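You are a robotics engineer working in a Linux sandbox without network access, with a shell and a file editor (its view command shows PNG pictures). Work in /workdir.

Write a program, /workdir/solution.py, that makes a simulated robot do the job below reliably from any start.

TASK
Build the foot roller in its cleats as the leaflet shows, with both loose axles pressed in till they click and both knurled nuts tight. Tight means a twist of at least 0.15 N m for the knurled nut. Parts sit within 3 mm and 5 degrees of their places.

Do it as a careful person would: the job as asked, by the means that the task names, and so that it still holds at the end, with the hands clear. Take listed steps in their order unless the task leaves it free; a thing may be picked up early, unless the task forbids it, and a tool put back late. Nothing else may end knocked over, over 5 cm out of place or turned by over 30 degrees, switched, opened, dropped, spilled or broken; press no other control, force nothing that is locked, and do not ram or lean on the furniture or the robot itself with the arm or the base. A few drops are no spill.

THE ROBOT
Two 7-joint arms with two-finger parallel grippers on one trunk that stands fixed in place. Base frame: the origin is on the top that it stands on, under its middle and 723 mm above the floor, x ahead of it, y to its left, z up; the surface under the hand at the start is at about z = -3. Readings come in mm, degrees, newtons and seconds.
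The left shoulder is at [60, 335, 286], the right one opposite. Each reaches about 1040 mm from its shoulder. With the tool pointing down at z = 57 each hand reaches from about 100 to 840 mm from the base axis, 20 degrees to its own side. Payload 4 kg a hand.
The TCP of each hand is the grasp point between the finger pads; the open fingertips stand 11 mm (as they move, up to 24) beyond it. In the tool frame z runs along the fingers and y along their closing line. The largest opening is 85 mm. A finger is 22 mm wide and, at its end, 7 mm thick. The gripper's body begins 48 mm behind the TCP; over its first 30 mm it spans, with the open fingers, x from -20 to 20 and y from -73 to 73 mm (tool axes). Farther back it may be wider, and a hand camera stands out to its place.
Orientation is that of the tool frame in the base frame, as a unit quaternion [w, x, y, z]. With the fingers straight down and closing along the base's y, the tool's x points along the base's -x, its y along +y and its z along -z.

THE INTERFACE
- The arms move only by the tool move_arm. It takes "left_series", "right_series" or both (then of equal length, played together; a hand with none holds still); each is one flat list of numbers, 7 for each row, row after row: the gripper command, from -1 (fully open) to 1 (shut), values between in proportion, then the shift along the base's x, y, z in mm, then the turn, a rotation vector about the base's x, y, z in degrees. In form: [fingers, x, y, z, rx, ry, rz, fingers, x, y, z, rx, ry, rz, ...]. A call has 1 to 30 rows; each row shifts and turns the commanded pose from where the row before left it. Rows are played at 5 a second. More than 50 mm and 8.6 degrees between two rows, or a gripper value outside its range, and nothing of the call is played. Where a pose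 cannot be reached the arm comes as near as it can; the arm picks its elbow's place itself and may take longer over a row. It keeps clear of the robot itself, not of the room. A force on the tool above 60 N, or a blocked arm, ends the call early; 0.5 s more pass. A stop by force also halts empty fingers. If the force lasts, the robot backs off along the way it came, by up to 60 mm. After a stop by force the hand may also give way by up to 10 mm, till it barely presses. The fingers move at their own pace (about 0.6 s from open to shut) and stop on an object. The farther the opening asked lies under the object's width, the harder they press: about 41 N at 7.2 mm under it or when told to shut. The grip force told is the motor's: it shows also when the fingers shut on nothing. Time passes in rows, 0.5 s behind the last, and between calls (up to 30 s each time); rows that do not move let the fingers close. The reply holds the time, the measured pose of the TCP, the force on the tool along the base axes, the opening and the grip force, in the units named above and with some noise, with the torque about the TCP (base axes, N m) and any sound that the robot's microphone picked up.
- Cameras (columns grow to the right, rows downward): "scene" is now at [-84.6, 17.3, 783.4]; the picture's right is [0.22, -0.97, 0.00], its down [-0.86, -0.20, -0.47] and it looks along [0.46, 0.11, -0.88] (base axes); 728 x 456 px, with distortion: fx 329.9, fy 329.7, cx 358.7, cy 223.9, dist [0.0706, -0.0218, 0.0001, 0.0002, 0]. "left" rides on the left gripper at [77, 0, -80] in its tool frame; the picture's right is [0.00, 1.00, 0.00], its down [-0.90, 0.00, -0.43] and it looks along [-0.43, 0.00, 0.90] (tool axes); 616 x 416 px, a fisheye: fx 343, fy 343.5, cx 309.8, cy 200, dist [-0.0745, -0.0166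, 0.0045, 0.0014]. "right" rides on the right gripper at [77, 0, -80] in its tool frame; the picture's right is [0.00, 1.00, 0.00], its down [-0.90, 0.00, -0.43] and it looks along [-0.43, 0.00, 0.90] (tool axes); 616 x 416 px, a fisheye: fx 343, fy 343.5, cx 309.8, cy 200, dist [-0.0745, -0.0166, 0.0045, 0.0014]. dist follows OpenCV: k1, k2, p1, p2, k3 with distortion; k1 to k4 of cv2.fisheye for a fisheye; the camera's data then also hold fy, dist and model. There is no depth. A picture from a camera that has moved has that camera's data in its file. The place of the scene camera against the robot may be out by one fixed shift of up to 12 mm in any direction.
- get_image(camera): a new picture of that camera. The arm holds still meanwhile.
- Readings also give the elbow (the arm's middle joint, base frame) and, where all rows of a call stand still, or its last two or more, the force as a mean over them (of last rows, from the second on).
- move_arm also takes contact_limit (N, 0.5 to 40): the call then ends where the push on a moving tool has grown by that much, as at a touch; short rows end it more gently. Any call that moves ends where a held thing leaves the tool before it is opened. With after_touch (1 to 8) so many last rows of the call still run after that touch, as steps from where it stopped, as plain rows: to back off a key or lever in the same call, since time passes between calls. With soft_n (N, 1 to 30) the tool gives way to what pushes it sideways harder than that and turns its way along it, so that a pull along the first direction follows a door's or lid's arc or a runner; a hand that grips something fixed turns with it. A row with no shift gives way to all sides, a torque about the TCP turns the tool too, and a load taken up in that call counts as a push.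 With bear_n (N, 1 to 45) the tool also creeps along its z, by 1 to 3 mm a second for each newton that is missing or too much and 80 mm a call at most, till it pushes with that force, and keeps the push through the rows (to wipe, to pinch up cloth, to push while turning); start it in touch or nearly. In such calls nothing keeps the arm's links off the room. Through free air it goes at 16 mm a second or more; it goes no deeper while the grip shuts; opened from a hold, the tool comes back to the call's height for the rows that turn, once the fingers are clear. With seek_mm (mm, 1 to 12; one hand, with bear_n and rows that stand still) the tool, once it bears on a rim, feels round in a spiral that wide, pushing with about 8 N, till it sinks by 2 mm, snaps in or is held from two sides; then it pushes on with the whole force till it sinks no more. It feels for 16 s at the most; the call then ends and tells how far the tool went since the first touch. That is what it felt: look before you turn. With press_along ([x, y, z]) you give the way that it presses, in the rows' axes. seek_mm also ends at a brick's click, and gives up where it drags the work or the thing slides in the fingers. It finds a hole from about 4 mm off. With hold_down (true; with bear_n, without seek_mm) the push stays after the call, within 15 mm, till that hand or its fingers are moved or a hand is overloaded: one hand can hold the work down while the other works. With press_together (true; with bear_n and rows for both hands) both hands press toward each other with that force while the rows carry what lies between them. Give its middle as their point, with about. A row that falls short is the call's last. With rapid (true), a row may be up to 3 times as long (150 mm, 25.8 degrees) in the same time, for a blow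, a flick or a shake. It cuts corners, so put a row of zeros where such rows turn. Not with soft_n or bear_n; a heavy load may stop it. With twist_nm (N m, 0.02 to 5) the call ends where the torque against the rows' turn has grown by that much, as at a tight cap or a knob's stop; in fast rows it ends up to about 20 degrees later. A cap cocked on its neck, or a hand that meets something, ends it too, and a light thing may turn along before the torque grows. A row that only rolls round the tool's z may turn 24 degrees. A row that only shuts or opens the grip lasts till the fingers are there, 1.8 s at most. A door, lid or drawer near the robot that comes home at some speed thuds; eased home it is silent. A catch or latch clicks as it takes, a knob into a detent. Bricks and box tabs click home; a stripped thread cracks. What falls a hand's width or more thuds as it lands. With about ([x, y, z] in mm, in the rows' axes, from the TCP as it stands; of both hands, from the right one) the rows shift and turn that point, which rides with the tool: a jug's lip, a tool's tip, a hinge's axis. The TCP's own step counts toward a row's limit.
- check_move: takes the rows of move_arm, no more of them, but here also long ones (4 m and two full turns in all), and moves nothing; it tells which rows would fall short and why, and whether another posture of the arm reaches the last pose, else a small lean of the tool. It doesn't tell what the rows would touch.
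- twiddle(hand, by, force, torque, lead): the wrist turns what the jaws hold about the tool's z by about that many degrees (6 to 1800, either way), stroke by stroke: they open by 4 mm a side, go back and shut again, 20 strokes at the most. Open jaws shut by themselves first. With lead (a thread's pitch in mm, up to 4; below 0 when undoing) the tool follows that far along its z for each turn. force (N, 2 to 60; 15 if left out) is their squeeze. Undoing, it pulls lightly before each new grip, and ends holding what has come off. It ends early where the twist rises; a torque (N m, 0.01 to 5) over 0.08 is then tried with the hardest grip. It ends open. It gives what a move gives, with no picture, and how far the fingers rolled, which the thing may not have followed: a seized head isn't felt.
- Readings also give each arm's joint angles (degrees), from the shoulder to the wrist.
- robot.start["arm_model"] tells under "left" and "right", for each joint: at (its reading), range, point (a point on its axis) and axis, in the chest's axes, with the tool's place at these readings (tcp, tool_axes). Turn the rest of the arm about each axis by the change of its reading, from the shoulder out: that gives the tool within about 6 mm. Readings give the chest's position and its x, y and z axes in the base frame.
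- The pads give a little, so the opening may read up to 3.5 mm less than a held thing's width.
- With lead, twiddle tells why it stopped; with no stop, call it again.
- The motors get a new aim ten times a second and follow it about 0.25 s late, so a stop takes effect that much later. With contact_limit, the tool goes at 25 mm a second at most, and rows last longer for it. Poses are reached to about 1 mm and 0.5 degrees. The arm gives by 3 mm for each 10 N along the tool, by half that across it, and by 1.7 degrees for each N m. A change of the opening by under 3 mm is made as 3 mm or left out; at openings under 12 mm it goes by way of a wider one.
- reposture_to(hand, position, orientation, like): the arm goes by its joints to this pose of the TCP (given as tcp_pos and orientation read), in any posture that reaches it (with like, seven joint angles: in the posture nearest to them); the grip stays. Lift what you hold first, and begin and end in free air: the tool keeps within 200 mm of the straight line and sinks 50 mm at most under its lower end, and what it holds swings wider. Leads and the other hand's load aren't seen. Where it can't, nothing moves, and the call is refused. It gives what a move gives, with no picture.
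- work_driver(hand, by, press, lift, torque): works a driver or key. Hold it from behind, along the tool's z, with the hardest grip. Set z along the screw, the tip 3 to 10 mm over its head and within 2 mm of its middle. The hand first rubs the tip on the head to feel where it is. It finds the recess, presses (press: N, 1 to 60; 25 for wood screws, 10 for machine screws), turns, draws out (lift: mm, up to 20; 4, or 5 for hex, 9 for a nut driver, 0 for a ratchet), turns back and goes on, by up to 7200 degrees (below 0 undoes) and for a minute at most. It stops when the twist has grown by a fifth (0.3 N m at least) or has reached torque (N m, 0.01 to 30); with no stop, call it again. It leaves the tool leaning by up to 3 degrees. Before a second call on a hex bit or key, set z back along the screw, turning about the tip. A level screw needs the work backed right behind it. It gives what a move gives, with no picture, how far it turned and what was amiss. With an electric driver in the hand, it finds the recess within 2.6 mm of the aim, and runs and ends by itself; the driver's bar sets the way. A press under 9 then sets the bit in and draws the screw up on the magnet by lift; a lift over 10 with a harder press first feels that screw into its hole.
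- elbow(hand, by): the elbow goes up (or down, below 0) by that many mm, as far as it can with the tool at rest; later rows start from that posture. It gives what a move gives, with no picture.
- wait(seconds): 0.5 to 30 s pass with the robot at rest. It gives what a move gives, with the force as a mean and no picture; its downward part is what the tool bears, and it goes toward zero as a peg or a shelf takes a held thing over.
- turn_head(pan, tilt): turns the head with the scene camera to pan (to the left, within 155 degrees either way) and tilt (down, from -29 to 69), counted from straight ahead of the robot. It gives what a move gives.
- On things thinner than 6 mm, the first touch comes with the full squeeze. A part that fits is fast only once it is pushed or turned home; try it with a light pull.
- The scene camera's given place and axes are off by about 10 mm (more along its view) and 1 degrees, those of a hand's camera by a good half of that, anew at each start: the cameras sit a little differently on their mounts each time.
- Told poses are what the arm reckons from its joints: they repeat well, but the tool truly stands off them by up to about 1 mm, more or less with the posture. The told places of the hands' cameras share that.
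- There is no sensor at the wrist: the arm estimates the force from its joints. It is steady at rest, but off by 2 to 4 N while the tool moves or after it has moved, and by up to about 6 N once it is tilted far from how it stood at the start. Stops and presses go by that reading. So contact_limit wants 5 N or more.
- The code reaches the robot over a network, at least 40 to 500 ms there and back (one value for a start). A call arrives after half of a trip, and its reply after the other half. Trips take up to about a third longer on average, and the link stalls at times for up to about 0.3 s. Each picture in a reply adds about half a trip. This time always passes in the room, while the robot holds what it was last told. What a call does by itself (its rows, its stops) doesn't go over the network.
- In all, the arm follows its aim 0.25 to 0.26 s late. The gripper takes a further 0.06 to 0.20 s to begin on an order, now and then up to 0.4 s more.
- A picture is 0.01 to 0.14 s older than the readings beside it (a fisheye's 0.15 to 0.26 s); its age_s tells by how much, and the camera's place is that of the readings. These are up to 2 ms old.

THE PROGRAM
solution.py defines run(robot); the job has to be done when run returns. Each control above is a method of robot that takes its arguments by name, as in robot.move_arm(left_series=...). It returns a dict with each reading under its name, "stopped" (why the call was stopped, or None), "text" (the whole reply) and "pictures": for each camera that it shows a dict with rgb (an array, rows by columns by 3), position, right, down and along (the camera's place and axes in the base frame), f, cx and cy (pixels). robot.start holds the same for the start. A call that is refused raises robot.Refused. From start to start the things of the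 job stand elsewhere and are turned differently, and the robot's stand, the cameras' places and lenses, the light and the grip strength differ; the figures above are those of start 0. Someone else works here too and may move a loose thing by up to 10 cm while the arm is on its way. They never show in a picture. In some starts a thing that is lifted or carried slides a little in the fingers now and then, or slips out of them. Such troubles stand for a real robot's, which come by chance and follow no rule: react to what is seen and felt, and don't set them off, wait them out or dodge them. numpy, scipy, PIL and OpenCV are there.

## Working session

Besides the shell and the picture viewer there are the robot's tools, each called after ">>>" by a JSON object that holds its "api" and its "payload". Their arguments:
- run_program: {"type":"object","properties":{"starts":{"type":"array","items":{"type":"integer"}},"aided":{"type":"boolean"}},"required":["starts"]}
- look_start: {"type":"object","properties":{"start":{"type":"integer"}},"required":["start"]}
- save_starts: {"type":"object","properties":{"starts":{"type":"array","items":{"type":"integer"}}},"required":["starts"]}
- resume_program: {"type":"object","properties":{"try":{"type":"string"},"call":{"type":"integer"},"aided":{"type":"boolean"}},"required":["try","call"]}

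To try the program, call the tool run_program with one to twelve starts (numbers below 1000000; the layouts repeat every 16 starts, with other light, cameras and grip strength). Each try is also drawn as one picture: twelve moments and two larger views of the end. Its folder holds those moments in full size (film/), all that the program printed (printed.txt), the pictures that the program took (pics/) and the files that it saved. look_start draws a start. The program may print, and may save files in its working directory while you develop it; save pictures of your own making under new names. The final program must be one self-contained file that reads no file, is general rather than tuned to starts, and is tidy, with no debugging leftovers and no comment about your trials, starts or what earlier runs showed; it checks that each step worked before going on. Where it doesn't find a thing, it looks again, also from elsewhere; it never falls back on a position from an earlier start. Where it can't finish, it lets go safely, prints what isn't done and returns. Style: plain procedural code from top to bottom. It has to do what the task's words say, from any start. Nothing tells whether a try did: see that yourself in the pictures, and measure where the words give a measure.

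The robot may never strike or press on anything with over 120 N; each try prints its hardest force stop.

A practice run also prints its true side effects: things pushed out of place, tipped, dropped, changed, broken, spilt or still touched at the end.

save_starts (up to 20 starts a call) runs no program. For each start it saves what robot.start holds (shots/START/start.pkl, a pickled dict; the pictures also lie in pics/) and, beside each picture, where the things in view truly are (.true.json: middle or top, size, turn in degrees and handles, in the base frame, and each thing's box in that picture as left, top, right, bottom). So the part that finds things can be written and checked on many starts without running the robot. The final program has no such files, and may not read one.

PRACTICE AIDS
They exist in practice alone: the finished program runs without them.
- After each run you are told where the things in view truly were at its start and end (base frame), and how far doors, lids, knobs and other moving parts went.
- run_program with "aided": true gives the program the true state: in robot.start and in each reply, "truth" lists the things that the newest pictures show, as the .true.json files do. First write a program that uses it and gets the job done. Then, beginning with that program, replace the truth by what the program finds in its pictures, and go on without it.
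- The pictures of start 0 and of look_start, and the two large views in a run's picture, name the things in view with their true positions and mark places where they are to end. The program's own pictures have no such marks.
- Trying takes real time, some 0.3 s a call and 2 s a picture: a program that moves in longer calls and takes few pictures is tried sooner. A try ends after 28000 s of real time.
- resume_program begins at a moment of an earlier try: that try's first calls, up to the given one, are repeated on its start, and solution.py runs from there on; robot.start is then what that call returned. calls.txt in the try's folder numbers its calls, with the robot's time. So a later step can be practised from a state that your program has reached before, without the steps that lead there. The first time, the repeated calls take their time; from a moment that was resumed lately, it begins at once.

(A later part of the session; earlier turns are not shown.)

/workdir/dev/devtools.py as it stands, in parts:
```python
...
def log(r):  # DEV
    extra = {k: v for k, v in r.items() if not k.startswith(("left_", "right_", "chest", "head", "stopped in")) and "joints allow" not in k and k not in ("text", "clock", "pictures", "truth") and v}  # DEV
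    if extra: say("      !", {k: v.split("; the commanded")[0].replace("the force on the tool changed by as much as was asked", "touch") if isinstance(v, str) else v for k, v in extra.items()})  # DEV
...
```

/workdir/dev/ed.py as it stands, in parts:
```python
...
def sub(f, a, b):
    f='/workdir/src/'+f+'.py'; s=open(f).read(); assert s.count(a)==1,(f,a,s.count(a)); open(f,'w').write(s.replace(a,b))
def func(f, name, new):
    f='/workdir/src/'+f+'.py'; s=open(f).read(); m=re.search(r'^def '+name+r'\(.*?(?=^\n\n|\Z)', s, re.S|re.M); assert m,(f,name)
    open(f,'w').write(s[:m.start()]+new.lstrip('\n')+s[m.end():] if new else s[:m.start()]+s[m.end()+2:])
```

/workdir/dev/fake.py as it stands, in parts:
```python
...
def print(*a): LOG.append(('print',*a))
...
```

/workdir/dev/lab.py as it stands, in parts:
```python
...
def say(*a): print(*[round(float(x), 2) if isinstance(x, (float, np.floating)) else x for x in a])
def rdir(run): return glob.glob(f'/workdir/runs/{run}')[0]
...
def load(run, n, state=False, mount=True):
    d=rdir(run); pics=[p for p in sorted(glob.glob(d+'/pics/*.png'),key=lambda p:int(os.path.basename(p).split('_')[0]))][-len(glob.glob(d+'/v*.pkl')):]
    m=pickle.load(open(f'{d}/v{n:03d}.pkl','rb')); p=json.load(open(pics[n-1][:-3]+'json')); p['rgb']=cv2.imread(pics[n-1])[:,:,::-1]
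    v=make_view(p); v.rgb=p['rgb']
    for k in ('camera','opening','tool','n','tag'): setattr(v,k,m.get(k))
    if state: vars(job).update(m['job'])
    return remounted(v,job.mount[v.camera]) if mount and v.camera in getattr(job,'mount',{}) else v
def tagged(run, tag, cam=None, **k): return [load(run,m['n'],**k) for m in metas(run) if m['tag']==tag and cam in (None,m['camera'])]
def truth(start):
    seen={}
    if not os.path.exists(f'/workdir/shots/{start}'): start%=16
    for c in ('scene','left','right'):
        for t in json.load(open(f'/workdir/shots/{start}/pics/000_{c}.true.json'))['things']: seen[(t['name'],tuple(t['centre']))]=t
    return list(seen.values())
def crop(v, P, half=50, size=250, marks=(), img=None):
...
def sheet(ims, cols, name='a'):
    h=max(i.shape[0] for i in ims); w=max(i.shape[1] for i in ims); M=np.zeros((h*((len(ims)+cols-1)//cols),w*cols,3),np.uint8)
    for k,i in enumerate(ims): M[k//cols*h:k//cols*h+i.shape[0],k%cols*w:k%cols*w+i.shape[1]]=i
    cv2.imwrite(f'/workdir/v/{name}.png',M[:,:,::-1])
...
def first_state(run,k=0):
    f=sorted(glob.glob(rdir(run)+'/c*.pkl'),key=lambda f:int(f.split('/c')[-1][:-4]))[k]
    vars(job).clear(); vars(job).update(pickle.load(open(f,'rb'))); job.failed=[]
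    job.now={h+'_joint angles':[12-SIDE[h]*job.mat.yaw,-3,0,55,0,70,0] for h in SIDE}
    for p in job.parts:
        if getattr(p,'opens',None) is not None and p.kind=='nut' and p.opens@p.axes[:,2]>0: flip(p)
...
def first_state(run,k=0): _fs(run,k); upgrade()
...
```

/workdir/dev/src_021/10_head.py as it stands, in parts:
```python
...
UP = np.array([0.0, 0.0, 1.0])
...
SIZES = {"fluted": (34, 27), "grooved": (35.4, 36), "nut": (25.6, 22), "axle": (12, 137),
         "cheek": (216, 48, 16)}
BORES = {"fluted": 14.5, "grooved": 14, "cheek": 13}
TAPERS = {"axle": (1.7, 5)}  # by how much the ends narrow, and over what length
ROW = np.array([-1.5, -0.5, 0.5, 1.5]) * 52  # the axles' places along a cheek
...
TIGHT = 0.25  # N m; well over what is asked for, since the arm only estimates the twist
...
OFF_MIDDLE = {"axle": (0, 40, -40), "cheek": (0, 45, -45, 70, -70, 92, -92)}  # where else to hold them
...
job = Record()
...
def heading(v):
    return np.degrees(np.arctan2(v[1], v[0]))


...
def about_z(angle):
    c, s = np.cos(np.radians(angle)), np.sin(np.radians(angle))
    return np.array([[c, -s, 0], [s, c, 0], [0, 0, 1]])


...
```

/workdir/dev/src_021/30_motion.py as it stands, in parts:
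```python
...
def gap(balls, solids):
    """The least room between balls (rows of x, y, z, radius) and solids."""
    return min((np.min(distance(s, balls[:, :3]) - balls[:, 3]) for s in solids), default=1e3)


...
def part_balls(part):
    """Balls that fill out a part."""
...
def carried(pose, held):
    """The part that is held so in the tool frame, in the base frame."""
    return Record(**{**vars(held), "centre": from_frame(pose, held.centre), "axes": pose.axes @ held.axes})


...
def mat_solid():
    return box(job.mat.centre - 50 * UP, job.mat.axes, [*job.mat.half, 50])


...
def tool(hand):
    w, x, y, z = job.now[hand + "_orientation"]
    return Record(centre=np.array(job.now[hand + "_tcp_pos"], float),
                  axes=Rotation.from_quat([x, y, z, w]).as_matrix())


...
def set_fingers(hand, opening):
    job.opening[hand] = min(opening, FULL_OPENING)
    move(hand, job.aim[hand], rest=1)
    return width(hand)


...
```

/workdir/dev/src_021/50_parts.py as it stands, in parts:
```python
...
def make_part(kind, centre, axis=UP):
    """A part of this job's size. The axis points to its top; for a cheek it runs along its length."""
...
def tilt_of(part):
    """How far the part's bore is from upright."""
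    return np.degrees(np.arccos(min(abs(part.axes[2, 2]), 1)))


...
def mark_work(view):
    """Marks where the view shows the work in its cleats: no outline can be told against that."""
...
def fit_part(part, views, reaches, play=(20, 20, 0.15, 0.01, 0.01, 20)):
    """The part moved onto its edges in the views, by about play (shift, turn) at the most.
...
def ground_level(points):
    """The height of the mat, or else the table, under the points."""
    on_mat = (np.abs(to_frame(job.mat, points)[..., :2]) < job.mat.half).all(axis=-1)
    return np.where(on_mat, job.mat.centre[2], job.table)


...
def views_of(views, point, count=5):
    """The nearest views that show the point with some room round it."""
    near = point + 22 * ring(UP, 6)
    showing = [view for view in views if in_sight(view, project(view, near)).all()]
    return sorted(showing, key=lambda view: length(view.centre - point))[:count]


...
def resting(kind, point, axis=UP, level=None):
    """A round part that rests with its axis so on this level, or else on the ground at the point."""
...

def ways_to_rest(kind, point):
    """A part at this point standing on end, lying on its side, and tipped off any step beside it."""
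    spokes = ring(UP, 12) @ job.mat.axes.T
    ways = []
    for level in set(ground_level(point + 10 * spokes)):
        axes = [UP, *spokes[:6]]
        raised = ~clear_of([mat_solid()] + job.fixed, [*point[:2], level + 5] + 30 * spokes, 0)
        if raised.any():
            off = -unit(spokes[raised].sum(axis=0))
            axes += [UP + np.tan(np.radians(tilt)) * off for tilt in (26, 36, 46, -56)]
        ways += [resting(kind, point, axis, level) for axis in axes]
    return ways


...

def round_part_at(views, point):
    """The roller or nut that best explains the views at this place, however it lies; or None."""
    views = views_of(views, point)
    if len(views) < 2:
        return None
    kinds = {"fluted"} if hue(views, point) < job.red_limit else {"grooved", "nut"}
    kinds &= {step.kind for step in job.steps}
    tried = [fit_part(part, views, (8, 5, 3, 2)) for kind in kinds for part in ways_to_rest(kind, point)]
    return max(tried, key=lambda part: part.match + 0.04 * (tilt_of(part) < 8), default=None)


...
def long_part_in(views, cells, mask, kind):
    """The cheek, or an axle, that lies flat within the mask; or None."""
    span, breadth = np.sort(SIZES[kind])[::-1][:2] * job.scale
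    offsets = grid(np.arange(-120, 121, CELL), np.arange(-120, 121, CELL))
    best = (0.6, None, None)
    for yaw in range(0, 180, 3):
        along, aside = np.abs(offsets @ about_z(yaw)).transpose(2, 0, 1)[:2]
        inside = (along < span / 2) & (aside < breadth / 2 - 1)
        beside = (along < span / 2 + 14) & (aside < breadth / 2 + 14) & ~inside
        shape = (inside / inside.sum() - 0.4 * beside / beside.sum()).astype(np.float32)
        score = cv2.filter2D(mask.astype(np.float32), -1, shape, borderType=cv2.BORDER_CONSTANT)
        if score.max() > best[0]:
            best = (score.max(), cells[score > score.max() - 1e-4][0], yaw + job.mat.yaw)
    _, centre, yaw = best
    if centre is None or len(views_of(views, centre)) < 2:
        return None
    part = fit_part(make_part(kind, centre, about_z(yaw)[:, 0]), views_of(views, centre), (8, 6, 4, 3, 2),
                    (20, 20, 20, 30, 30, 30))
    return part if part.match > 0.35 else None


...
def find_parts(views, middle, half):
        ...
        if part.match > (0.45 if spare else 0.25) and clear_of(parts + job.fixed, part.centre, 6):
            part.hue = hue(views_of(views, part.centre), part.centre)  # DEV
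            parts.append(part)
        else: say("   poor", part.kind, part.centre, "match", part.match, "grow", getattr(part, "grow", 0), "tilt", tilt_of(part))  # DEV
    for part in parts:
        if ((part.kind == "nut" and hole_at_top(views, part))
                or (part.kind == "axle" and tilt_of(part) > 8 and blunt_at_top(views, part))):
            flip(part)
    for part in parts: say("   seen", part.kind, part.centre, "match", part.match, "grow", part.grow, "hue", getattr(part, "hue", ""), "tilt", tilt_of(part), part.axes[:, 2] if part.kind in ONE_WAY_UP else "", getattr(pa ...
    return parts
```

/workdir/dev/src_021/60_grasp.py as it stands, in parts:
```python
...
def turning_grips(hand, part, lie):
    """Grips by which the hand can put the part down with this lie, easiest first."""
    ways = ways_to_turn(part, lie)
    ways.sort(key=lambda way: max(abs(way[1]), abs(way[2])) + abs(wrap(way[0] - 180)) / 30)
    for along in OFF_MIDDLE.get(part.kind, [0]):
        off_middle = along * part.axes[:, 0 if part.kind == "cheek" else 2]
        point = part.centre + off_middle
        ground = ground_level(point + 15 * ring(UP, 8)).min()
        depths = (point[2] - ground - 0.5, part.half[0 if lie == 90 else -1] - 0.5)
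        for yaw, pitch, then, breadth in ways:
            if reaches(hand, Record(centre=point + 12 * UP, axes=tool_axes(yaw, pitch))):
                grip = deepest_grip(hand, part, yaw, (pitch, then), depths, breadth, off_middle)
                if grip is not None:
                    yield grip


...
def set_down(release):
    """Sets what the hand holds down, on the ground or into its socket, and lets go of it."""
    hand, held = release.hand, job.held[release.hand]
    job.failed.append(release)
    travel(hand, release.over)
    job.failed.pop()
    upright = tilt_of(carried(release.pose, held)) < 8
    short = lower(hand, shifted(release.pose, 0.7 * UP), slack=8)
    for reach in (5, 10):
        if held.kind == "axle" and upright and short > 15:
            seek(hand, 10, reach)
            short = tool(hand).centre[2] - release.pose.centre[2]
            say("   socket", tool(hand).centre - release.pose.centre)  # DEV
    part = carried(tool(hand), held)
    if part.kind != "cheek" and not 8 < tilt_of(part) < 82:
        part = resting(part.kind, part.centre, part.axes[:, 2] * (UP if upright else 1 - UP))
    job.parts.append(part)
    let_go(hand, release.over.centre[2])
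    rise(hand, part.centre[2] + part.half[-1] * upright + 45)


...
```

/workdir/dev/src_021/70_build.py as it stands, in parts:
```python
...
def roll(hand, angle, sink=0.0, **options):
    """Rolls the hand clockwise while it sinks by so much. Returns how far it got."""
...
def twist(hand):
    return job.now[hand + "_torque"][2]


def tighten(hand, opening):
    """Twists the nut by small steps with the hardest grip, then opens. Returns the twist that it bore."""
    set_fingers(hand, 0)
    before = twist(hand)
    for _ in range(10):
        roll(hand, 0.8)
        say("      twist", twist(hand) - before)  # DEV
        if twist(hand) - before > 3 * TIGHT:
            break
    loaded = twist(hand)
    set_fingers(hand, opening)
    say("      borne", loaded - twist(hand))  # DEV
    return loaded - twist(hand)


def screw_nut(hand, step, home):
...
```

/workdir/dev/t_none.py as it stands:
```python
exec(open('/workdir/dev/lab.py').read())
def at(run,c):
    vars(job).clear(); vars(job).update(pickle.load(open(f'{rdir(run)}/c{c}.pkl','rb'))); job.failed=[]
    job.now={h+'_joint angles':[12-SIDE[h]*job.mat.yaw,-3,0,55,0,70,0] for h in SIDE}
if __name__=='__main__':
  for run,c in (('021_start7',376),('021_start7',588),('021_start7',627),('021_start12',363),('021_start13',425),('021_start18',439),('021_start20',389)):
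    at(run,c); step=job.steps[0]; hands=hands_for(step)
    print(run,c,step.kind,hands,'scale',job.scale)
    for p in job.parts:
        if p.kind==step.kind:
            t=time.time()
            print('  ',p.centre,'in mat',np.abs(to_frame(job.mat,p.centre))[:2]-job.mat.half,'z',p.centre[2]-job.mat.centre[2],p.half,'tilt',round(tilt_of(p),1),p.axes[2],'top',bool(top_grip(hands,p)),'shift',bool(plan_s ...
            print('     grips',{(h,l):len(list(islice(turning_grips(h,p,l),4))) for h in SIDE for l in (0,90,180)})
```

View /workdir/v/a.png

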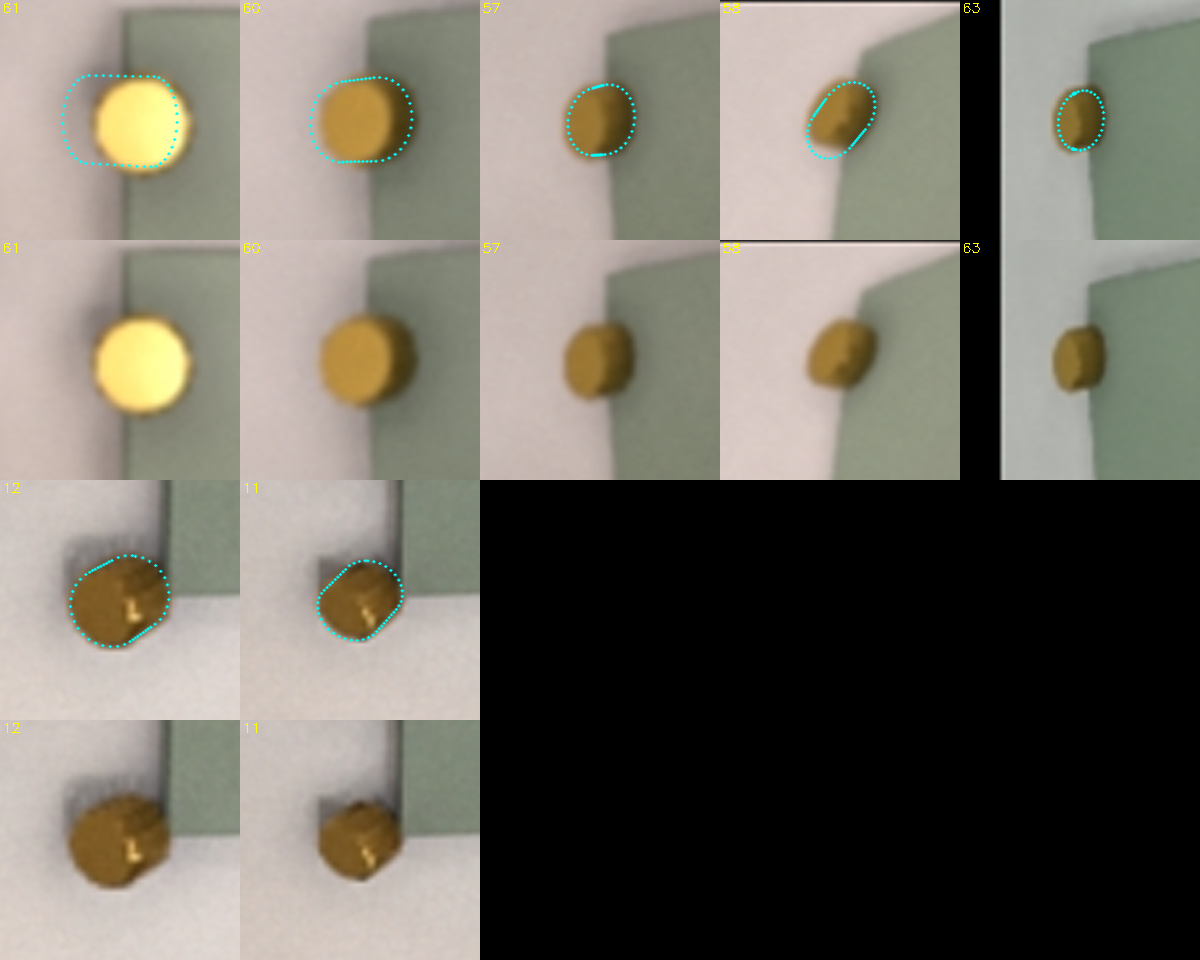

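```bash
cd /workdir && cat > dev/t_nut3.py <<'E'
exec(open('/workdir/dev/t_none.py').read().split("if __name__")[0])
ims=[]
for run in sorted(glob.glob('/workdir/runs/02[01]*')):
    run=os.path.basename(run)
    for l in open(rdir(run)+'/log.txt'):
        m=re.search(r' v(\d+)\]\s+hover \w+ nut \[(.*?)\] moved.*match (\S+) grow \S+ grip \S+ (\S+)',l)
        if m and (abs(float(m[4]))>5 or len(ims)<3):
            v=load(run,int(m[1]),state=True); ims.append(crop(v,np.array(m[2].split(),float),55,240)); print(run,m[1],m[3],m[4])
sheet(ims[:20],5)
E
python3 dev/t_nut3.py
```

```text
020_start10 111 0.9 0.0
020_start10 126 0.48 -10.0
020_start10 128 0.32 0.0
020_start10 154 0.46 -40.0
020_start10 167 0.6 35.0
020_start13 110 0.95 20.0
020_start14 109 0.42 -50.0
020_start14 112 1.0 -45.0
020_start14 114 0.98 -45.0
020_start14 116 0.94 -45.0
020_start14 129 0.78 45.0
020_start14 131 0.58 25.0
020_start14 136 0.54 40.0
020_start14 139 0.54 45.0
020_start14 141 0.82 40.0
020_start14 155 0.52 40.0
020_start14 157 0.8 45.0
020_start16 91 0.69 40.0
020_start16 94 1.0 -45.0
020_start16 96 1.0 -45.0
020_start16 98 0.65 -45.0
020_start16 112 0.73 40.0
020_start7 104 0.47 -15.0
020_start7 121 0.0 30.0
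020_start7 146 0.0 35.0
020_start7 159 0.59 -35.0
021_start10 85 0.66 35.0
021_start10 87 0.96 -45.0
021_start10 88 0.76 40.0
021_start10 102 0.32 -45.0
021_start13 59 0.94 20.0
021_start17 48 1.0 20.0
```

View /workdir/v/a.png

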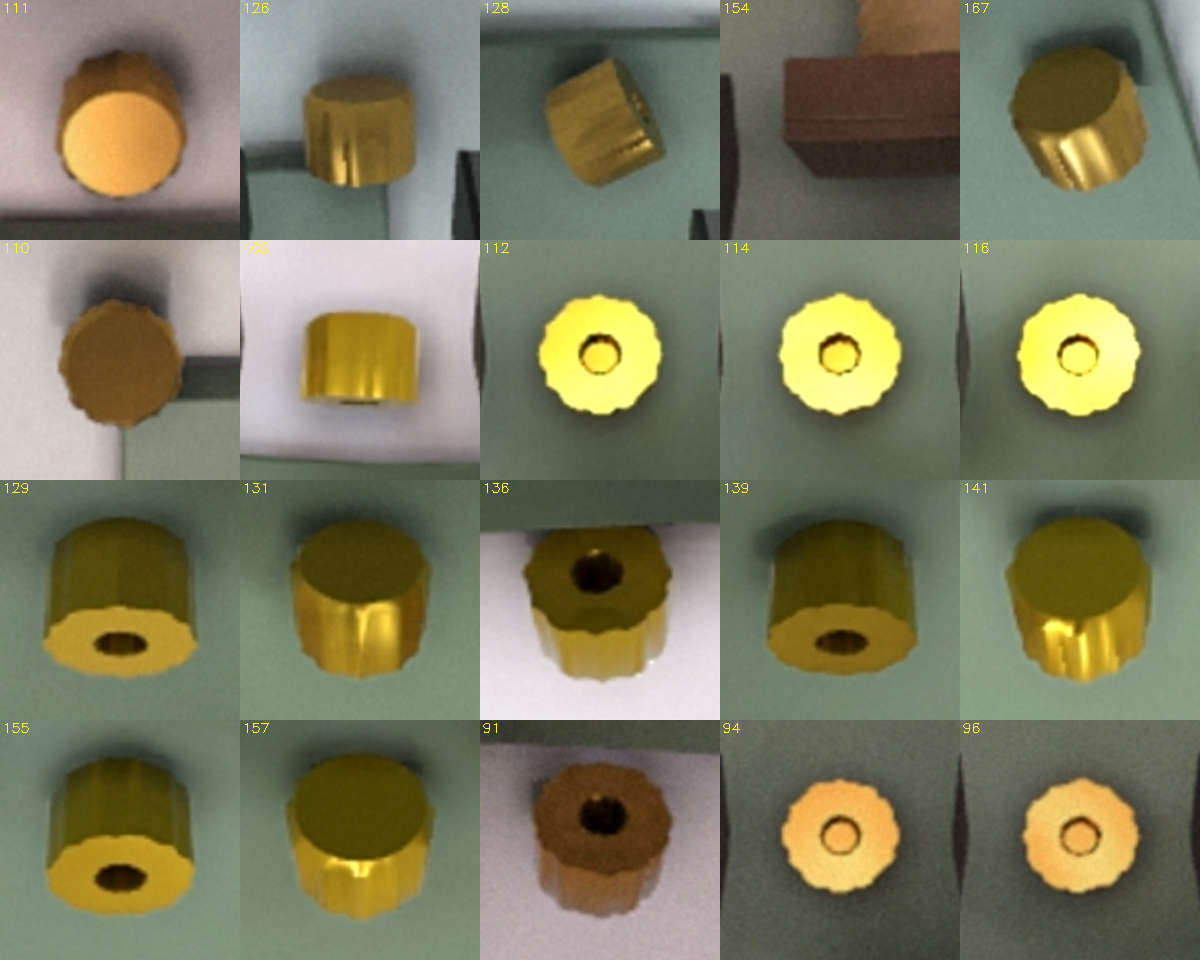

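```bash
cd /workdir && cat > dev/t_nut4.py <<'E'
exec(open('/workdir/dev/t_none.py').read().split("if __name__")[0])
R={}
for run in ['021_start5','021_start7','021_start8','021_start12','021_start18','021_start19']:
    first_state(run); V=[mark_work(v) for v in tagged(run,'survey')]
    print(run,job.scale,[(t['size'],np.round(t['centre'][2]-ground_level(np.array(t['centre'])),1)) for t in truth(int(run[9:])) if 'nut' in t['name']])
    for nut in [p for p in job.parts if p.kind=='nut' and tilt_of(p)<5]:
        W=views_of(V,nut.centre)
        for d in (24.8,25.6,26.4):
            for h in (16,17,18,19,20,21,22):
              for tp in ((0,0),(1,3)):
                SIZES['nut']=(d,h); TAPERS['nut']=tp
                f=fit_part(resting('nut',nut.centre,UP,nut.centre[2]-nut.half[1]),W,(5,3,2)); R.setdefault((d,h,tp),[]).append((f.match,f.grow))
for k,v in R.items(): print(k,np.mean(v,0),len(v))
E
python3 dev/t_nut4.py
```

```text
021_start5 0.9266387272796546 []
021_start7 0.9562233155470504 []
021_start8 0.9412283435805663 []
021_start12 0.936667045453675 []
021_start18 0.9957378289781219 []
021_start19 0.9495356742606236 []
(24.8, 16, (0, 0)) [0.68 0.28] 12
(24.8, 16, (1, 3)) [0.61 0.55] 12
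(24.8, 17, (0, 0)) [0.72 0.24] 12
(24.8, 17, (1, 3)) [0.65 0.54] 12
(24.8, 18, (0, 0)) [0.75 0.17] 12
(24.8, 18, (1, 3)) [0.69 0.51] 12
(24.8, 19, (0, 0)) [0.77 0.08] 12
(24.8, 19, (1, 3)) [0.74 0.45] 12
(24.8, 20, (0, 0)) [ 0.77 -0.01] 12
(24.8, 20, (1, 3)) [0.77 0.37] 12
(24.8, 21, (0, 0)) [ 0.75 -0.09] 12
(24.8, 21, (1, 3)) [0.77 0.29] 12
(24.8, 22, (0, 0)) [ 0.69 -0.16] 12
(24.8, 22, (1, 3)) [0.78 0.2 ] 12
(25.6, 16, (0, 0)) [ 0.67 -0.03] 12
(25.6, 16, (1, 3)) [0.61 0.31] 12
(25.6, 17, (0, 0)) [ 0.71 -0.08] 12
(25.6, 17, (1, 3)) [0.64 0.27] 12
(25.6, 18, (0, 0)) [ 0.75 -0.16] 12
(25.6, 18, (1, 3)) [0.69 0.22] 12
(25.6, 19, (0, 0)) [ 0.79 -0.25] 12
(25.6, 19, (1, 3)) [0.74 0.15] 12
(25.6, 20, (0, 0)) [ 0.78 -0.35] 12
(25.6, 20, (1, 3)) [0.76 0.06] 12
(25.6, 21, (0, 0)) [ 0.75 -0.45] 12
(25.6, 21, (1, 3)) [ 0.78 -0.04] 12
(25.6, 22, (0, 0)) [ 0.72 -0.5 ] 12
(25.6, 22, (1, 3)) [ 0.77 -0.14] 12
(26.4, 16, (0, 0)) [ 0.65 -0.35] 12
(26.4, 16, (1, 3)) [0.58 0.03] 12
(26.4, 17, (0, 0)) [ 0.69 -0.41] 12
(26.4, 17, (1, 3)) [ 0.63 -0.02] 12
(26.4, 18, (0, 0)) [ 0.77 -0.49] 12
(26.4, 18, (1, 3)) [ 0.67 -0.09] 12
(26.4, 19, (0, 0)) [ 0.79 -0.6 ] 12
(26.4, 19, (1, 3)) [ 0.73 -0.17] 12
(26.4, 20, (0, 0)) [ 0.8 -0.7] 12
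(26.4, 20, (1, 3)) [ 0.77 -0.27] 12
(26.4, 21, (0, 0)) [ 0.79 -0.78] 12
(26.4, 21, (1, 3)) [ 0.79 -0.38] 12
(26.4, 22, (0, 0)) [ 0.74 -0.86] 12
(26.4, 22, (1, 3)) [ 0.79 -0.48] 12
```

```bash
cd /workdir && grep -n -B8 -A22 "did not get" runs/021_start7/log.txt | cut -c1-200; C=$(grep "did not get" runs/021_start7/log.txt | sed 's/.* c\([0-9]*\) .*/\1/' | head -1); awk -v c=$C '$1>=c-7 && $1<=c' runs/021_start7/trace.txt | cut -c1-250; grep -c "" runs/021_start*/log.txt; grep -h "TROUBLE\|refused\|blind\|side " runs/021_start*/log.txt | sed 's/^\[[^]]*\] *//' | cut -c1-40 | sort | uniq -c | sort -rn | head -30
```

```text
67-[415 c187 v32] STEP 8 fluted 26.0 81.0 real 470
68-[426 c190 v33]    hover left fluted [325.91 453.76   9.86] moved [ 0.53 -0.84 -0.02] match 0.76 grow 0.06 grip -93.68 0.0 [ 0.    0.   19.19] 8.28
69-[432 c193 v33]    held [-0.4   0.32 19.24] width 34.6 32.51 [1.2, -0.8, 0.6] 59.4
70-[448 c196 v33]       ! {'stopped': 'stopped in row 18 (left hand): touch'}
71-[448 c196 v33]    at [-0.25 -0.16 -0.29] F [1.7, 0.5, 1.2] T [0.01, 0.25, 0.11] w 34.6 g 59.9 j7 -43.2
72-[451 c198 v33] STEP 9 fluted -26.0 81.0 real 511
73-[451 c198 v33]    shift fluted tilt 90.0 to [396.45 290.75  33.19] -60.0
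74-[458 c202 v34]    hover left fluted [181.51 477.38  13.29] moved [-1.7   0.32 -0.01] match 0.55 grow -0.91 grip -11.94 30.0 [ 0.    0.   19.78] 1.62
75:[468 c207 v34] TROUBLE the fingers did not get the fluted
76-[528 c247 v46]    seen cheek [283.65 172.06  17.79] match 0.49 grow 0.11 hue  tilt 3.05  
77-[528 c247 v46]    seen grooved [234.52  -1.51  27.58] match 0.72 grow 0.2 hue 0.1 tilt 0.0  
78-[528 c247 v46]    seen nut [ 447.57 -344.06    7.49] match 0.72 grow -0.58 hue 0.3 tilt 0.0 [-0.  0.  1.] [-0.99 -0.95 -0.8  -0.66]
79-[528 c247 v46]    seen grooved [ 307.7  -306.92   27.65] match 0.7 grow 0.14 hue 0.07 tilt 0.0  
80-[528 c247 v46]    seen grooved [ 176.27 -222.32   27.6 ] match 0.69 grow 0.13 hue 0.08 tilt 0.0  
81-[528 c247 v46]    seen grooved [174.67 -42.85  27.53] match 0.68 grow 0.03 hue 0.09 tilt 0.0  
82-[528 c247 v46]    seen grooved [ 268.46 -426.51   14.09] match 0.67 grow -0.67 hue 0.05 tilt 90.0  
83-[528 c247 v46]    seen grooved [ 106.19 -192.75   14.2 ] match 0.59 grow -0.25 hue 0.05 tilt 0.0  
84-[528 c247 v46]    seen fluted [182.87 477.18  13.41] match 0.55 grow -0.74 hue -0.2 tilt 90.0  
85-[528 c247 v46]    seen nut [450.62 419.35  20.83] match 0.55 grow -0.44 hue 0.31 tilt 0.0 [-0. -0.  1.] [-1.   -0.91 -0.74 -0.7  -0.53]
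86-[528 c247 v46]    shift fluted tilt 90.0 to [328.63 282.67  37.06] 15.0
87-[555 c255 v47]    hover left fluted [183.91 475.99  13.41] moved [ 1.05 -1.2  -0.  ] match 0.75 grow -0.2 grip 83.2 15.0 [ 0.    0.   10.78] 1.66
88-[561 c258 v47]    held [-0.06 -0.12 10.88] width 33.9 32.51 [-0.3, -0.3, 2.9] 59.3
89-[574 c263 v47]    shift fluted tilt 90.0 to [392.16 284.31  35.52] -45.0
90-[577 c266 v48]    hover left fluted [325.13 278.06  26.65] moved [-1.9  -1.91 -0.  ] match 0.79 grow 0.35 grip 56.31 45.0 [-2.    0.   15.28] 2.15
91-[584 c269 v48]    held [-2.15  0.47 15.82] width 34.6 32.51 [-0.8, 2.0, 1.2] 59.2
92-[618 c280 v49]    hover left fluted [386.99 277.31  23.29] moved [ 0.31  1.4  -0.01] match 0.78 grow 0.18 grip -3.68 0.0 [ 0.    0.   19.19] 8.32
93-[624 c283 v49]    held [ 0.07  0.23 19.01] width 33.6 32.51 [0.9, 0.5, 2.6] 59.6
94-[638 c287 v49]       ! {'stopped': 'stopped in row 18 (left hand): touch'}
95-[638 c287 v49]    at [-0.17 -0.04  0.03] F [0.6, 1.4, 2.3] T [-0.19, 0.12, 0.12] w 32.6 g 60.1 j7 -49.3
96-[641 c289 v49] STEP 10 grooved 78.0 0.0 real 700
97-[649 c293 v50]    hover left grooved [234.99  -1.55  27.57] moved [ 0.46 -0.04 -0.01] match 0.93 grow 0.12 grip -63.68 0.0 [ 0.    0.   21.36] 11.5
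200 457.1 real 515 reposture_to {'hand': 'left'} left [192.8, 475.0, 85.5] [0.4, 2.0, 2.1] [-0.1, -0.1, 0.03] 48.6 [-21.2, 29.5, 0.8, 132.3, 22.4, 46.1, 14.4] None
201 458.4 real 516 move_arm {} left [192.6, 475.0, 85.4] [0.6, 1.7, 1.9] [-0.08, -0.07, 0.0] 46.1 [-21.1, 29.5, 0.8, 132.3, 22.5, 46.0, 14.3] None
202 None real 517 get_image {'camera': 'left'} right None None None None None None
203 460.5 real 519 move_arm {} left [191.4, 476.5, 65.3] [0.2, 1.1, -0.5] [-0.15, 0.03, 0.13] 46.1 [-22.7, 33.5, 2.1, 131.7, 21.1, 43.1, 12.5] None
204 462.8 real 520 move_arm {'contact_limit': 8.5} left [190.8, 475.6, 30.4] [-2.0, -0.2, 1.4] [0.03, -0.24, 0.05] 46.1 [-21.5, 39.8, 3.4, 132.4, 22.7, 36.4, 9.9] None
205 464.5 real 522 move_arm {} left [191.0, 475.7, 30.7] [-1.9, -0.2, 1.6] [0.04, -0.21, 0.08] 25.9 [-21.6, 39.7, 3.4, 132.4, 22.7, 36.4, 9.9] None
206 466.0 real 524 move_arm {} left [190.9, 475.7, 30.6] [-1.9, -0.2, 1.4] [0.04, -0.24, 0.07] 46.1 [-21.6, 39.7, 3.4, 132.4, 22.7, 36.4, 9.9] None
207 467.7 real 525 move_arm {} left [191.2, 476.1, 85.6] [0.3, 1.0, 0.4] [-0.02, 0.05, -0.14] 46.1 [-23.0, 29.9, 1.6, 131.1, 20.0, 47.0, 14.1] None
runs/021_start10/log.txt:423
runs/021_start11/log.txt:312
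runs/021_start12/log.txt:502
runs/021_start13/log.txt:211
runs/021_start17/log.txt:195
runs/021_start18/log.txt:431
runs/021_start19/log.txt:172
runs/021_start20/log.txt:212
runs/021_start5/log.txt:262
runs/021_start6/log.txt:271
runs/021_start7/log.txt:241
runs/021_start8/log.txt:169
      5 TROUBLE the left arm was stopped (stoppe
      4 TROUBLE the right arm was stopped (stopp
      4 TROUBLE no cheek is to be had
      3 TROUBLE no nut is to be had
      2 TROUBLE the left hand was stopped (stopp
      1 refused left [ 64.   48.3  -1.   96.2  7
      1 refused left [  0.8  13.3  -0.6 131.7 -3
      1 TROUBLE the right hand was stopped (stop
      1 TROUBLE the grooved is not where it was
      1 TROUBLE the fluted is not where it was
      1 TROUBLE the fingers did not get the flut
      1 TROUBLE the cheek is not where it was
```

```bash
cd /workdir && cat dev/t_seen.py; cat dev/ed.py; cat dev/build.sh dev/final.sh; cat src/20_pictures.py | sed -n 1,200p
```

```text
# offline regression of find_parts on recorded surveys
exec(open('/workdir/dev/lab.py').read())
LOG=[]
def say(*a): LOG.append(a)
for run in (sys.argv[2:] or RUNS)[int(sys.argv[1]) if sys.argv[1]!='a' else 0::1 if sys.argv[1]=='a' else 2]:
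    for k,(tag,V,T) in enumerate(surveys(run)):
        if k>3 and run!='020_start13': break
        LOG.clear(); t0=time.time(); P=find_parts(V(),job.mat.centre,job.mat.half+200); out=[]
        for a in LOG:
            if 0: h=a[1]; out.append(f'split {np.sum(h<a[2])}/{np.sum(h>a[2])} gap {h[h>a[2]].min()-h[h<a[2]].max():.2f}')
        for kind in SIZES:
            n=sum(p.kind==kind for p in P); m=sum(s.kind==kind for s in job.steps)
            if n!=m: out.append(f'COUNT {kind} {n}/{m}')
        for t in T:
            kk=[w for w in t['name'].split() if w in SIZES]; b=to_frame(job.base,t['centre'])
            if not kk or (abs(b[1])<5 and abs(b[0])<90) or not P: continue
            kk=kk[0]; p=min(P,key=lambda p:length(p.centre-t['centre'])); e=length(p.centre-t['centre']); p.checked=e<25
            if e>3 or p.kind!=kk or abs(tilt_of(p)-min(t['tilt'],180-t['tilt']))>8: out.append(f"{kk}@{b.round()} tilt {t['tilt']}: "+(f'{p.kind} e={e:.0f} m={p.match:.2f} tilt={tilt_of(p):.0f}' if e<25 else 'missed'))
        for p in P:
            if (p.match<0.4 and p.kind!='axle') or (8<tilt_of(p)<80 and not getattr(p,'checked',0)) or (p.kind=='nut' and (tilt_of(p)>8 or p.axes[2,2]<0)): out.append(f'({p.kind}@{to_frame(job.base,p.centre).round()} m={p.match:.2f} t={angle_between(p.axes[:,2],UP):.0f} y={heading(p.axes[:,2]):.0f})')
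        if out: print(run[4:],tag,'; '.join(out).replace('. ',' ').replace('  ',' '),flush=True)
import re
def sub(f, a, b):
    f='/workdir/src/'+f+'.py'; s=open(f).read(); assert s.count(a)==1,(f,a,s.count(a)); open(f,'w').write(s.replace(a,b))
def func(f, name, new):
    f='/workdir/src/'+f+'.py'; s=open(f).read(); m=re.search(r'^def '+name+r'\(.*?(?=^\n\n|\Z)', s, re.S|re.M); assert m,(f,name)
    open(f,'w').write(s[:m.start()]+new.lstrip('\n')+s[m.end():] if new else s[:m.start()]+s[m.end()+2:])
#!/bin/bash
# development build with logging
cd /workdir
(cat src/10_head.py; echo "_CONF = $(cat dev/conf.json)  # DEV"; cat dev/devtools.py $(ls src/[2-9]*.py) $1) > solution.py; python3 -m py_compile solution.py
#!/bin/bash
# the clean build
cd /workdir
cat src/[1-9]*.py | grep -v "# DEV$" > ${1:-solution.py}; python3 -m py_compile ${1:-solution.py}; python3 dev/names.py ${1:-solution.py}; wc -l ${1:-solution.py}
# ------------------------------------------------------------------ pictures

def lens_radius(lens, angle):
    """How far from the picture's middle, in focal lengths, a ray at this angle lands."""
    k = lens["dist"]
    if lens["model"] == "fisheye":
        t = np.minimum(angle, 1.5)
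        return t * (1 + k[0] * t**2 + k[1] * t**4 + k[2] * t**6 + k[3] * t**8)
    t = np.tan(np.minimum(angle, 1.05))
    return t * (1 + k[0] * t**2 + k[1] * t**4 + k[4] * t**6)


def project(view, points):
    c = to_frame(view, points)
    off = np.hypot(c[..., 0], c[..., 1]) + 1e-9
    lens = view.lens
    gain = lens_radius(lens, np.arctan2(off, c[..., 2])) / off
    return np.stack([lens["cx"] + lens["f"] * gain * c[..., 0],
                     lens["cy"] + lens["fy"] * gain * c[..., 1]], axis=-1)


def rays(view, pixels):
    lens = view.lens
    flat = (np.asarray(pixels, float) - [lens["cx"], lens["cy"]]) / [lens["f"], lens["fy"]]
    table = np.linspace(0, 1.5, 1000)
    angle = np.interp(length(flat), lens_radius(lens, table), table)[..., None]
    return np.concatenate([unit(flat) * np.sin(angle), np.cos(angle)], axis=-1) @ view.axes.T


def on_level(view, pixels, z):
    """Where the rays of these pixels meet the level z."""
    ray = rays(view, pixels)
    return view.centre + ray * ((z - view.centre[2]) / ray[..., 2])[..., None]


def sample(image, pixels):
    """The image's values between its pixels; 0 outside it."""
    return ndimage.map_coordinates(image, [pixels[..., 1], pixels[..., 0]], order=1)


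def in_sight(view, pixels):
    """Which pixels of a hand camera's picture show the room, not the fingers or the lens's rim."""
    column, row = pixels[..., 0] - view.lens["cx"], pixels[..., 1] - view.lens["cy"]
    column, row = np.abs(column) / view.lens["f"], row / view.lens["fy"]
    rows, columns = view.red.shape
    inside = (pixels > 3).all(axis=-1) & (pixels < [columns - 4, rows - 12]).all(axis=-1)
    return inside & (np.hypot(column, row) < 0.93) & ((row < 0.11) | (column < view.opening / 300))


def make_view(picture):
    """A picture with its camera's pose and the measures of colour that the rest works on.

    Mat and table have about the same ratio of red to blue, in light and in shade; wood and
    brass have a far higher one. "warmth" is the logarithm of that ratio against the ground's,
    "tint" the red in excess of it, which blends evenly across a blurred edge.
    """
    rgb = cv2.GaussianBlur(picture["rgb"].astype(np.float32), (0, 0), 0.7) + 8
    red, green, blue = cv2.split(rgb)
    ratio = np.log(red / blue)
    counts, edges = np.histogram(ratio[green > 0.6 * np.median(green)], 100, (-1, 1))
    ground = edges[np.argmax(ndimage.gaussian_filter1d(counts.astype(float), 3))] + 0.01
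    axes = np.array([picture["right"], picture["down"], picture["along"]], float).T
    return Record(centre=np.array(picture["position"], float),
                  axes=Rotation.from_matrix(axes).as_matrix(),
                  lens={k: picture[k] for k in ("f", "fy", "cx", "cy", "dist", "model")},
                  red=red, green=green, warmth=ratio - np.float32(ground),
                  tint=red - blue * np.float32(np.exp(ground)),
                  greenness=np.log(green) - np.log(red * blue) / 2)


def largest_patch(mask):
    labels, count = ndimage.label(mask)
    if count == 0:
        return mask
    return labels == 1 + np.argmax(np.bincount(labels.ravel())[1:])
```

```bash
cd /workdir && cat > dev/t_nut5.py <<'E'
exec(open('/workdir/dev/t_none.py').read().split("if __name__")[0])
R={}
for run in sorted(glob.glob('/workdir/runs/021*')):
    run=os.path.basename(run)
    for l in open(rdir(run)+'/log.txt'):
        m=re.search(r' v(\d+)\]\s+hover \w+ (nut|fluted|grooved) \[(.*?)\] moved \[(.*?)\] match (\S+) grow \S+ grip \S+ 0.0 \[ 0. +0. +(19|2\d)',l)
        if m and m[2]!='nut':
            yaw=float(re.search(r'grip (\S+)',l)[1]); R.setdefault(m[2],[]).append([*(np.array(m[4].split(),float)@about_z(yaw))[:2],float(m[5]),0])
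        elif m:
            v=mark_work(load(run,int(m[1]),state=True)); P=np.array(m[3].split(),float)-np.array(m[4].split(),float)
            for tp in ((0,0),(1,3),(1.5,3),(2,3)):
                TAPERS['nut']=tp
                f=fit_part(make_part('nut',P),[v],(6,4,3,2,1.5)); R.setdefault(tp,[]).append([*((f.centre-P)@about_z(heading(v.tool.axes[:,0])))[:2],f.match,f.grow])
for k,v in R.items(): print(k,np.median(v,0),np.std(v,0),len(v))
E
python3 dev/t_nut5.py
```

```text
fluted [ 0.13 -0.22  0.68  0.  ] [0.68 0.57 0.06 0.  ] 67
grooved [-0.02 -0.28  0.89  0.  ] [0.57 0.44 0.11 0.  ] 74
(0, 0) [ 0.83 -0.48  0.88 -0.04] [0.55 0.62 0.09 0.08] 28
(1, 3) [ 0.72 -0.52  1.    0.43] [0.56 0.64 0.04 0.06] 28
(1.5, 3) [ 0.43 -0.52  0.99  0.51] [0.55 0.63 0.04 0.08] 28
(2, 3) [ 0.4  -0.51  0.98  0.52] [0.56 0.64 0.05 0.08] 28
```

```bash
cd /workdir && cat > /tmp/e.py <<'E'
exec(open('/workdir/dev/ed.py').read())
sub('10_head','TAPERS = {"axle": (1.7, 5)}  # by how much the ends narrow, and over what length','TAPERS = {"axle": (1.7, 5), "nut": (1.5, 3)}  # by how much the ends narrow, and over what length')
func('70_build','tighten','''
def tighten(hand, opening):
    """Twists the nut on by small steps with the hardest grip, then opens. Returns the twist that it bore.

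    The steps also make good what the hand has undone as it swung back from a stop.
    """
    set_fingers(hand, 0)
    twists = [twist(hand)]
    while len(twists) < 28 and twists[-1] - min(twists) < 3 * TIGHT:
        roll(hand, 1)
        twists.append(twist(hand))
    set_fingers(hand, opening)
    say("      twists", np.round(100 * np.array(twists)).astype(int), "idle", twist(hand), "borne", max(twists) - twist(hand))  # DEV
    return max(twists) - twist(hand)
''')
sub('50_parts','''def ways_to_rest(kind, point):''','''def settled(part):
    """The part set squarely on the ground, if it seems to stand or lie nearly so."""
    if part.kind != "cheek":
        square = part.axes[:, 2] * (UP if tilt_of(part) < 45 else 1 - UP)
        return part if 8 < tilt_of(part) < 82 else resting(part.kind, part.centre, square)
    flat = make_part("cheek", [*part.centre[:2], ground_level(part.centre) + part.half[2]], part.axes[:, 0])
    ends = part.centre[2] + np.array([-1, 1]) * part.half[0] * part.axes[2, 0]
    return flat if tilt_of(part) < 10 and np.abs(ends - flat.centre[2]).max() < 5 else part


def ways_to_rest(kind, point):''')
sub('50_parts','''    return part if part.match > 0.35 else None
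''','''    if part.match < 0.35:
        return None
    say("   long", kind, part.centre, part.axes[2], part.match)  # DEV
    return settled(part) if kind == "cheek" else part
''')
sub('50_parts','"match", part.match, "grow", part.grow, "hue"','"match", getattr(part, "match", ""), "grow", getattr(part, "grow", ""), "hue"')
sub('60_grasp','''    part = carried(tool(hand), held)
    if part.kind != "cheek" and not 8 < tilt_of(part) < 82:
        part = resting(part.kind, part.centre, part.axes[:, 2] * (UP if upright else 1 - UP))
    job.parts.append(part)''','''    part = settled(carried(tool(hand), held))
    job.parts.append(part)''')
sub('60_grasp','for along in OFF_MIDDLE.get(part.kind, [0]):','for along in OFF_MIDDLE.get(part.kind, sorted({0, round(8 * part.axes[2, 2])}, key=abs)):')
E
python3 /tmp/e.py; python3 dev/t_none.py 2>&1 | grep -A2 "start13\|start7 588"
```

```text
021_start7 588 nut ['left', 'right'] scale 0.9562233155470504
   [450.9  425.37  13.13] in mat [-30.66   1.33] z 2.740788187968205 [12.24 10.52] tilt 56.0 [ 0.83 -0.03  0.56] top False shift False 5.7
     grips {('left', 0): 0, ('left', 90): 0, ('left', 180): 0, ('right', 0): 0, ('right', 90): 0, ('right', 180): 0}
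--
021_start13 425 nut ['left', 'right'] scale 0.9711116125416417
   [160.77 626.9   14.89] in mat [ 0.96 15.07] z 1.4499829937899396 [12.43 10.68] tilt 26.0 [-0.38 -0.22  0.9 ] top False shift True 0.6
     grips {('left', 0): 4, ('left', 90): 0, ('left', 180): 0, ('right', 0): 0, ('right', 90): 0, ('right', 180): 0}
```

```bash
cd /workdir && cat > /tmp/e.py <<'E'
exec(open('/workdir/dev/ed.py').read())
sub('50_parts','''def round_part_at(views, point):''','''def likelihood(part):
    """A fitted part's match; a little more if it stands upright, and less if it reaches into the mat."""
    sunk = max(-2 - gap(part_balls(part), [mat_solid()]), 0)
    return part.match + 0.04 * (tilt_of(part) < 8) - 0.04 * sunk


def round_part_at(views, point):''')
sub('50_parts','return max(tried, key=lambda part: part.match + 0.04 * (tilt_of(part) < 8), default=None)','return max(tried, key=likelihood, default=None)')
E
python3 /tmp/e.py; R=$(cd runs; ls -d 018* 020* 021*); (timeout 1700 python3 dev/t_seen.py 0 $R > /tmp/s0.txt 2>&1 &) ; timeout 570 python3 dev/t_seen.py 1 $R > /tmp/s1.txt 2>&1; cat /tmp/s0.txt /tmp/s1.txt | cut -c1-330
```

```text
Traceback (most recent call last):
  File "/workdir/dev/t_seen.py", line 20, in <module>
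    if (p.match<0.4 and p.kind!='axle') or (8<tilt_of(p)<80 and not getattr(p,'checked',0)) or (p.kind=='nut' and (tilt_of(p)>8 or p.axes[2,2]<0)): out.append(f'({p.kind}@{to_frame(job.base,p.centre).round()} m={p.match:.2f} t={angle_between(p.axes[:,2],UP):.0f} y={heading(p.axes[:,2]):.0f})')
        ^^^^^^^
AttributeError: 'types.SimpleNamespace' object has no attribute 'match'
Traceback (most recent call last):
  File "/workdir/dev/t_seen.py", line 20, in <module>
    if (p.match<0.4 and p.kind!='axle') or (8<tilt_of(p)<80 and not getattr(p,'checked',0)) or (p.kind=='nut' and (tilt_of(p)>8 or p.axes[2,2]<0)): out.append(f'({p.kind}@{to_frame(job.base,p.centre).round()} m={p.match:.2f} t={angle_between(p.axes[:,2],UP):.0f} y={heading(p.axes[:,2]):.0f})')
        ^^^^^^^
AttributeError: 'types.SimpleNamespace' object has no attribute 'match'
```

```bash
cd /workdir && sed -i "s/        for a in LOG:/        for p in P: p.match=getattr(p,'match',1)\n        out+=[f'CHEEK tilt {tilt_of(p):.1f}' for p in P if p.kind=='cheek' and tilt_of(p)>0.01]\n        for a in LOG:/" dev/t_seen.py; R=$(cd runs; ls -d 018* 020* 021*); (timeout 1700 python3 dev/t_seen.py 0 $R > /tmp/s0.txt 2>&1 &) ; timeout 570 python3 dev/t_seen.py 1 $R > /tmp/s1.txt 2>&1; sleep 5; cat /tmp/s0.txt /tmp/s1.txt | cut -c1-330
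```

```text
start1 survey (nut@[-48 393 -5.] m=0.60 t=46 y=91); (fluted@[169 281  5.] m=0.39 t=0 y=113)
start1 survey241 (nut@[-48 393 -6.] m=0.64 t=36 y=91)
start1 survey506 (nut@[186 64  5.] m=0.71 t=90 y=85)
start3 survey (nut@[179 260  3.] m=0.39 t=0 y=-31)
start10 survey (nut@[138 393 -9.] m=0.63 t=90 y=79)
start10 survey238 (nut@[138 393 -9.] m=0.63 t=90 y=80)
start10 survey347 (nut@[138 393 -9.] m=0.62 t=90 y=80)
start14 survey (nut@[ 214 -302  -7.] m=0.58 t=26 y=-72); (nut@[ 82 400 -9.] m=0.58 t=90 y=-91)
start14 survey146 (nut@[ 214 -302  -7.] m=0.65 t=26 y=-72); (nut@[ 82 400 -9.] m=0.59 t=90 y=89)
start14 survey312 (nut@[ 214 -302  -7.] m=0.65 t=26 y=-70); (nut@[ 82 400 -9.] m=0.59 t=90 y=86)
start14 survey514 (nut@[ 82 400 -9.] m=0.60 t=90 y=-93); (nut@[ 124 -164  3.] m=0.50 t=180 y=38)
start16 survey grooved@[ 89 -480  2.] tilt 27: grooved e=1 m=0.64 tilt=36
start16 survey533 (nut@[ 97 -179  5.] m=0.57 t=90 y=-125)
start10 survey (nut@[138 393 -9.] m=0.59 t=90 y=82)
start10 survey187 (nut@[138 393 -9.] m=0.66 t=90 y=82)
start10 survey350 (nut@[138 393 -9.] m=0.59 t=90 y=82)
start10 survey404 (nut@[138 393 -9.] m=0.62 t=90 y=-99)
start17 survey (nut@[-48 392 -6.] m=0.64 t=26 y=85); (fluted@[ 39 284  6.] m=0.39 t=0 y=30)
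start13 survey (nut@[-125 383  -5.] m=0.92 t=36 y=93)
start13 survey275 (nut@[-125 383  -5.] m=0.62 t=46 y=94)
start13 survey455 (nut@[-125 383  -5.] m=0.70 t=46 y=94); (nut@[ 97 -39  5.] m=0.57 t=90 y=-124)
start13 survey519 (nut@[ 97 -39  5.] m=0.72 t=90 y=-131)
start13 survey564 (nut@[ 98 -39  5.] m=0.68 t=90 y=-129)
start13 survey615 (nut@[ 97 -39  5.] m=0.64 t=90 y=-126)
start13 survey743 (nut@[ 97 -39  5.] m=0.67 t=90 y=-126)
start13 survey783 (nut@[ 97 -39  5.] m=0.74 t=90 y=-130)
start13 survey822 (nut@[ 98 -39  5.] m=0.61 t=90 y=-129)
start13 survey861 (nut@[ 97 -39  5.] m=0.72 t=90 y=-126)
start13 survey901 (nut@[ 97 -39  5.] m=0.73 t=90 y=-131)
start13 survey (nut@[-125 384  -5.] m=0.99 t=46 y=100)
start13 survey425 (nut@[-125 383  -6.] m=0.80 t=36 y=96)
```

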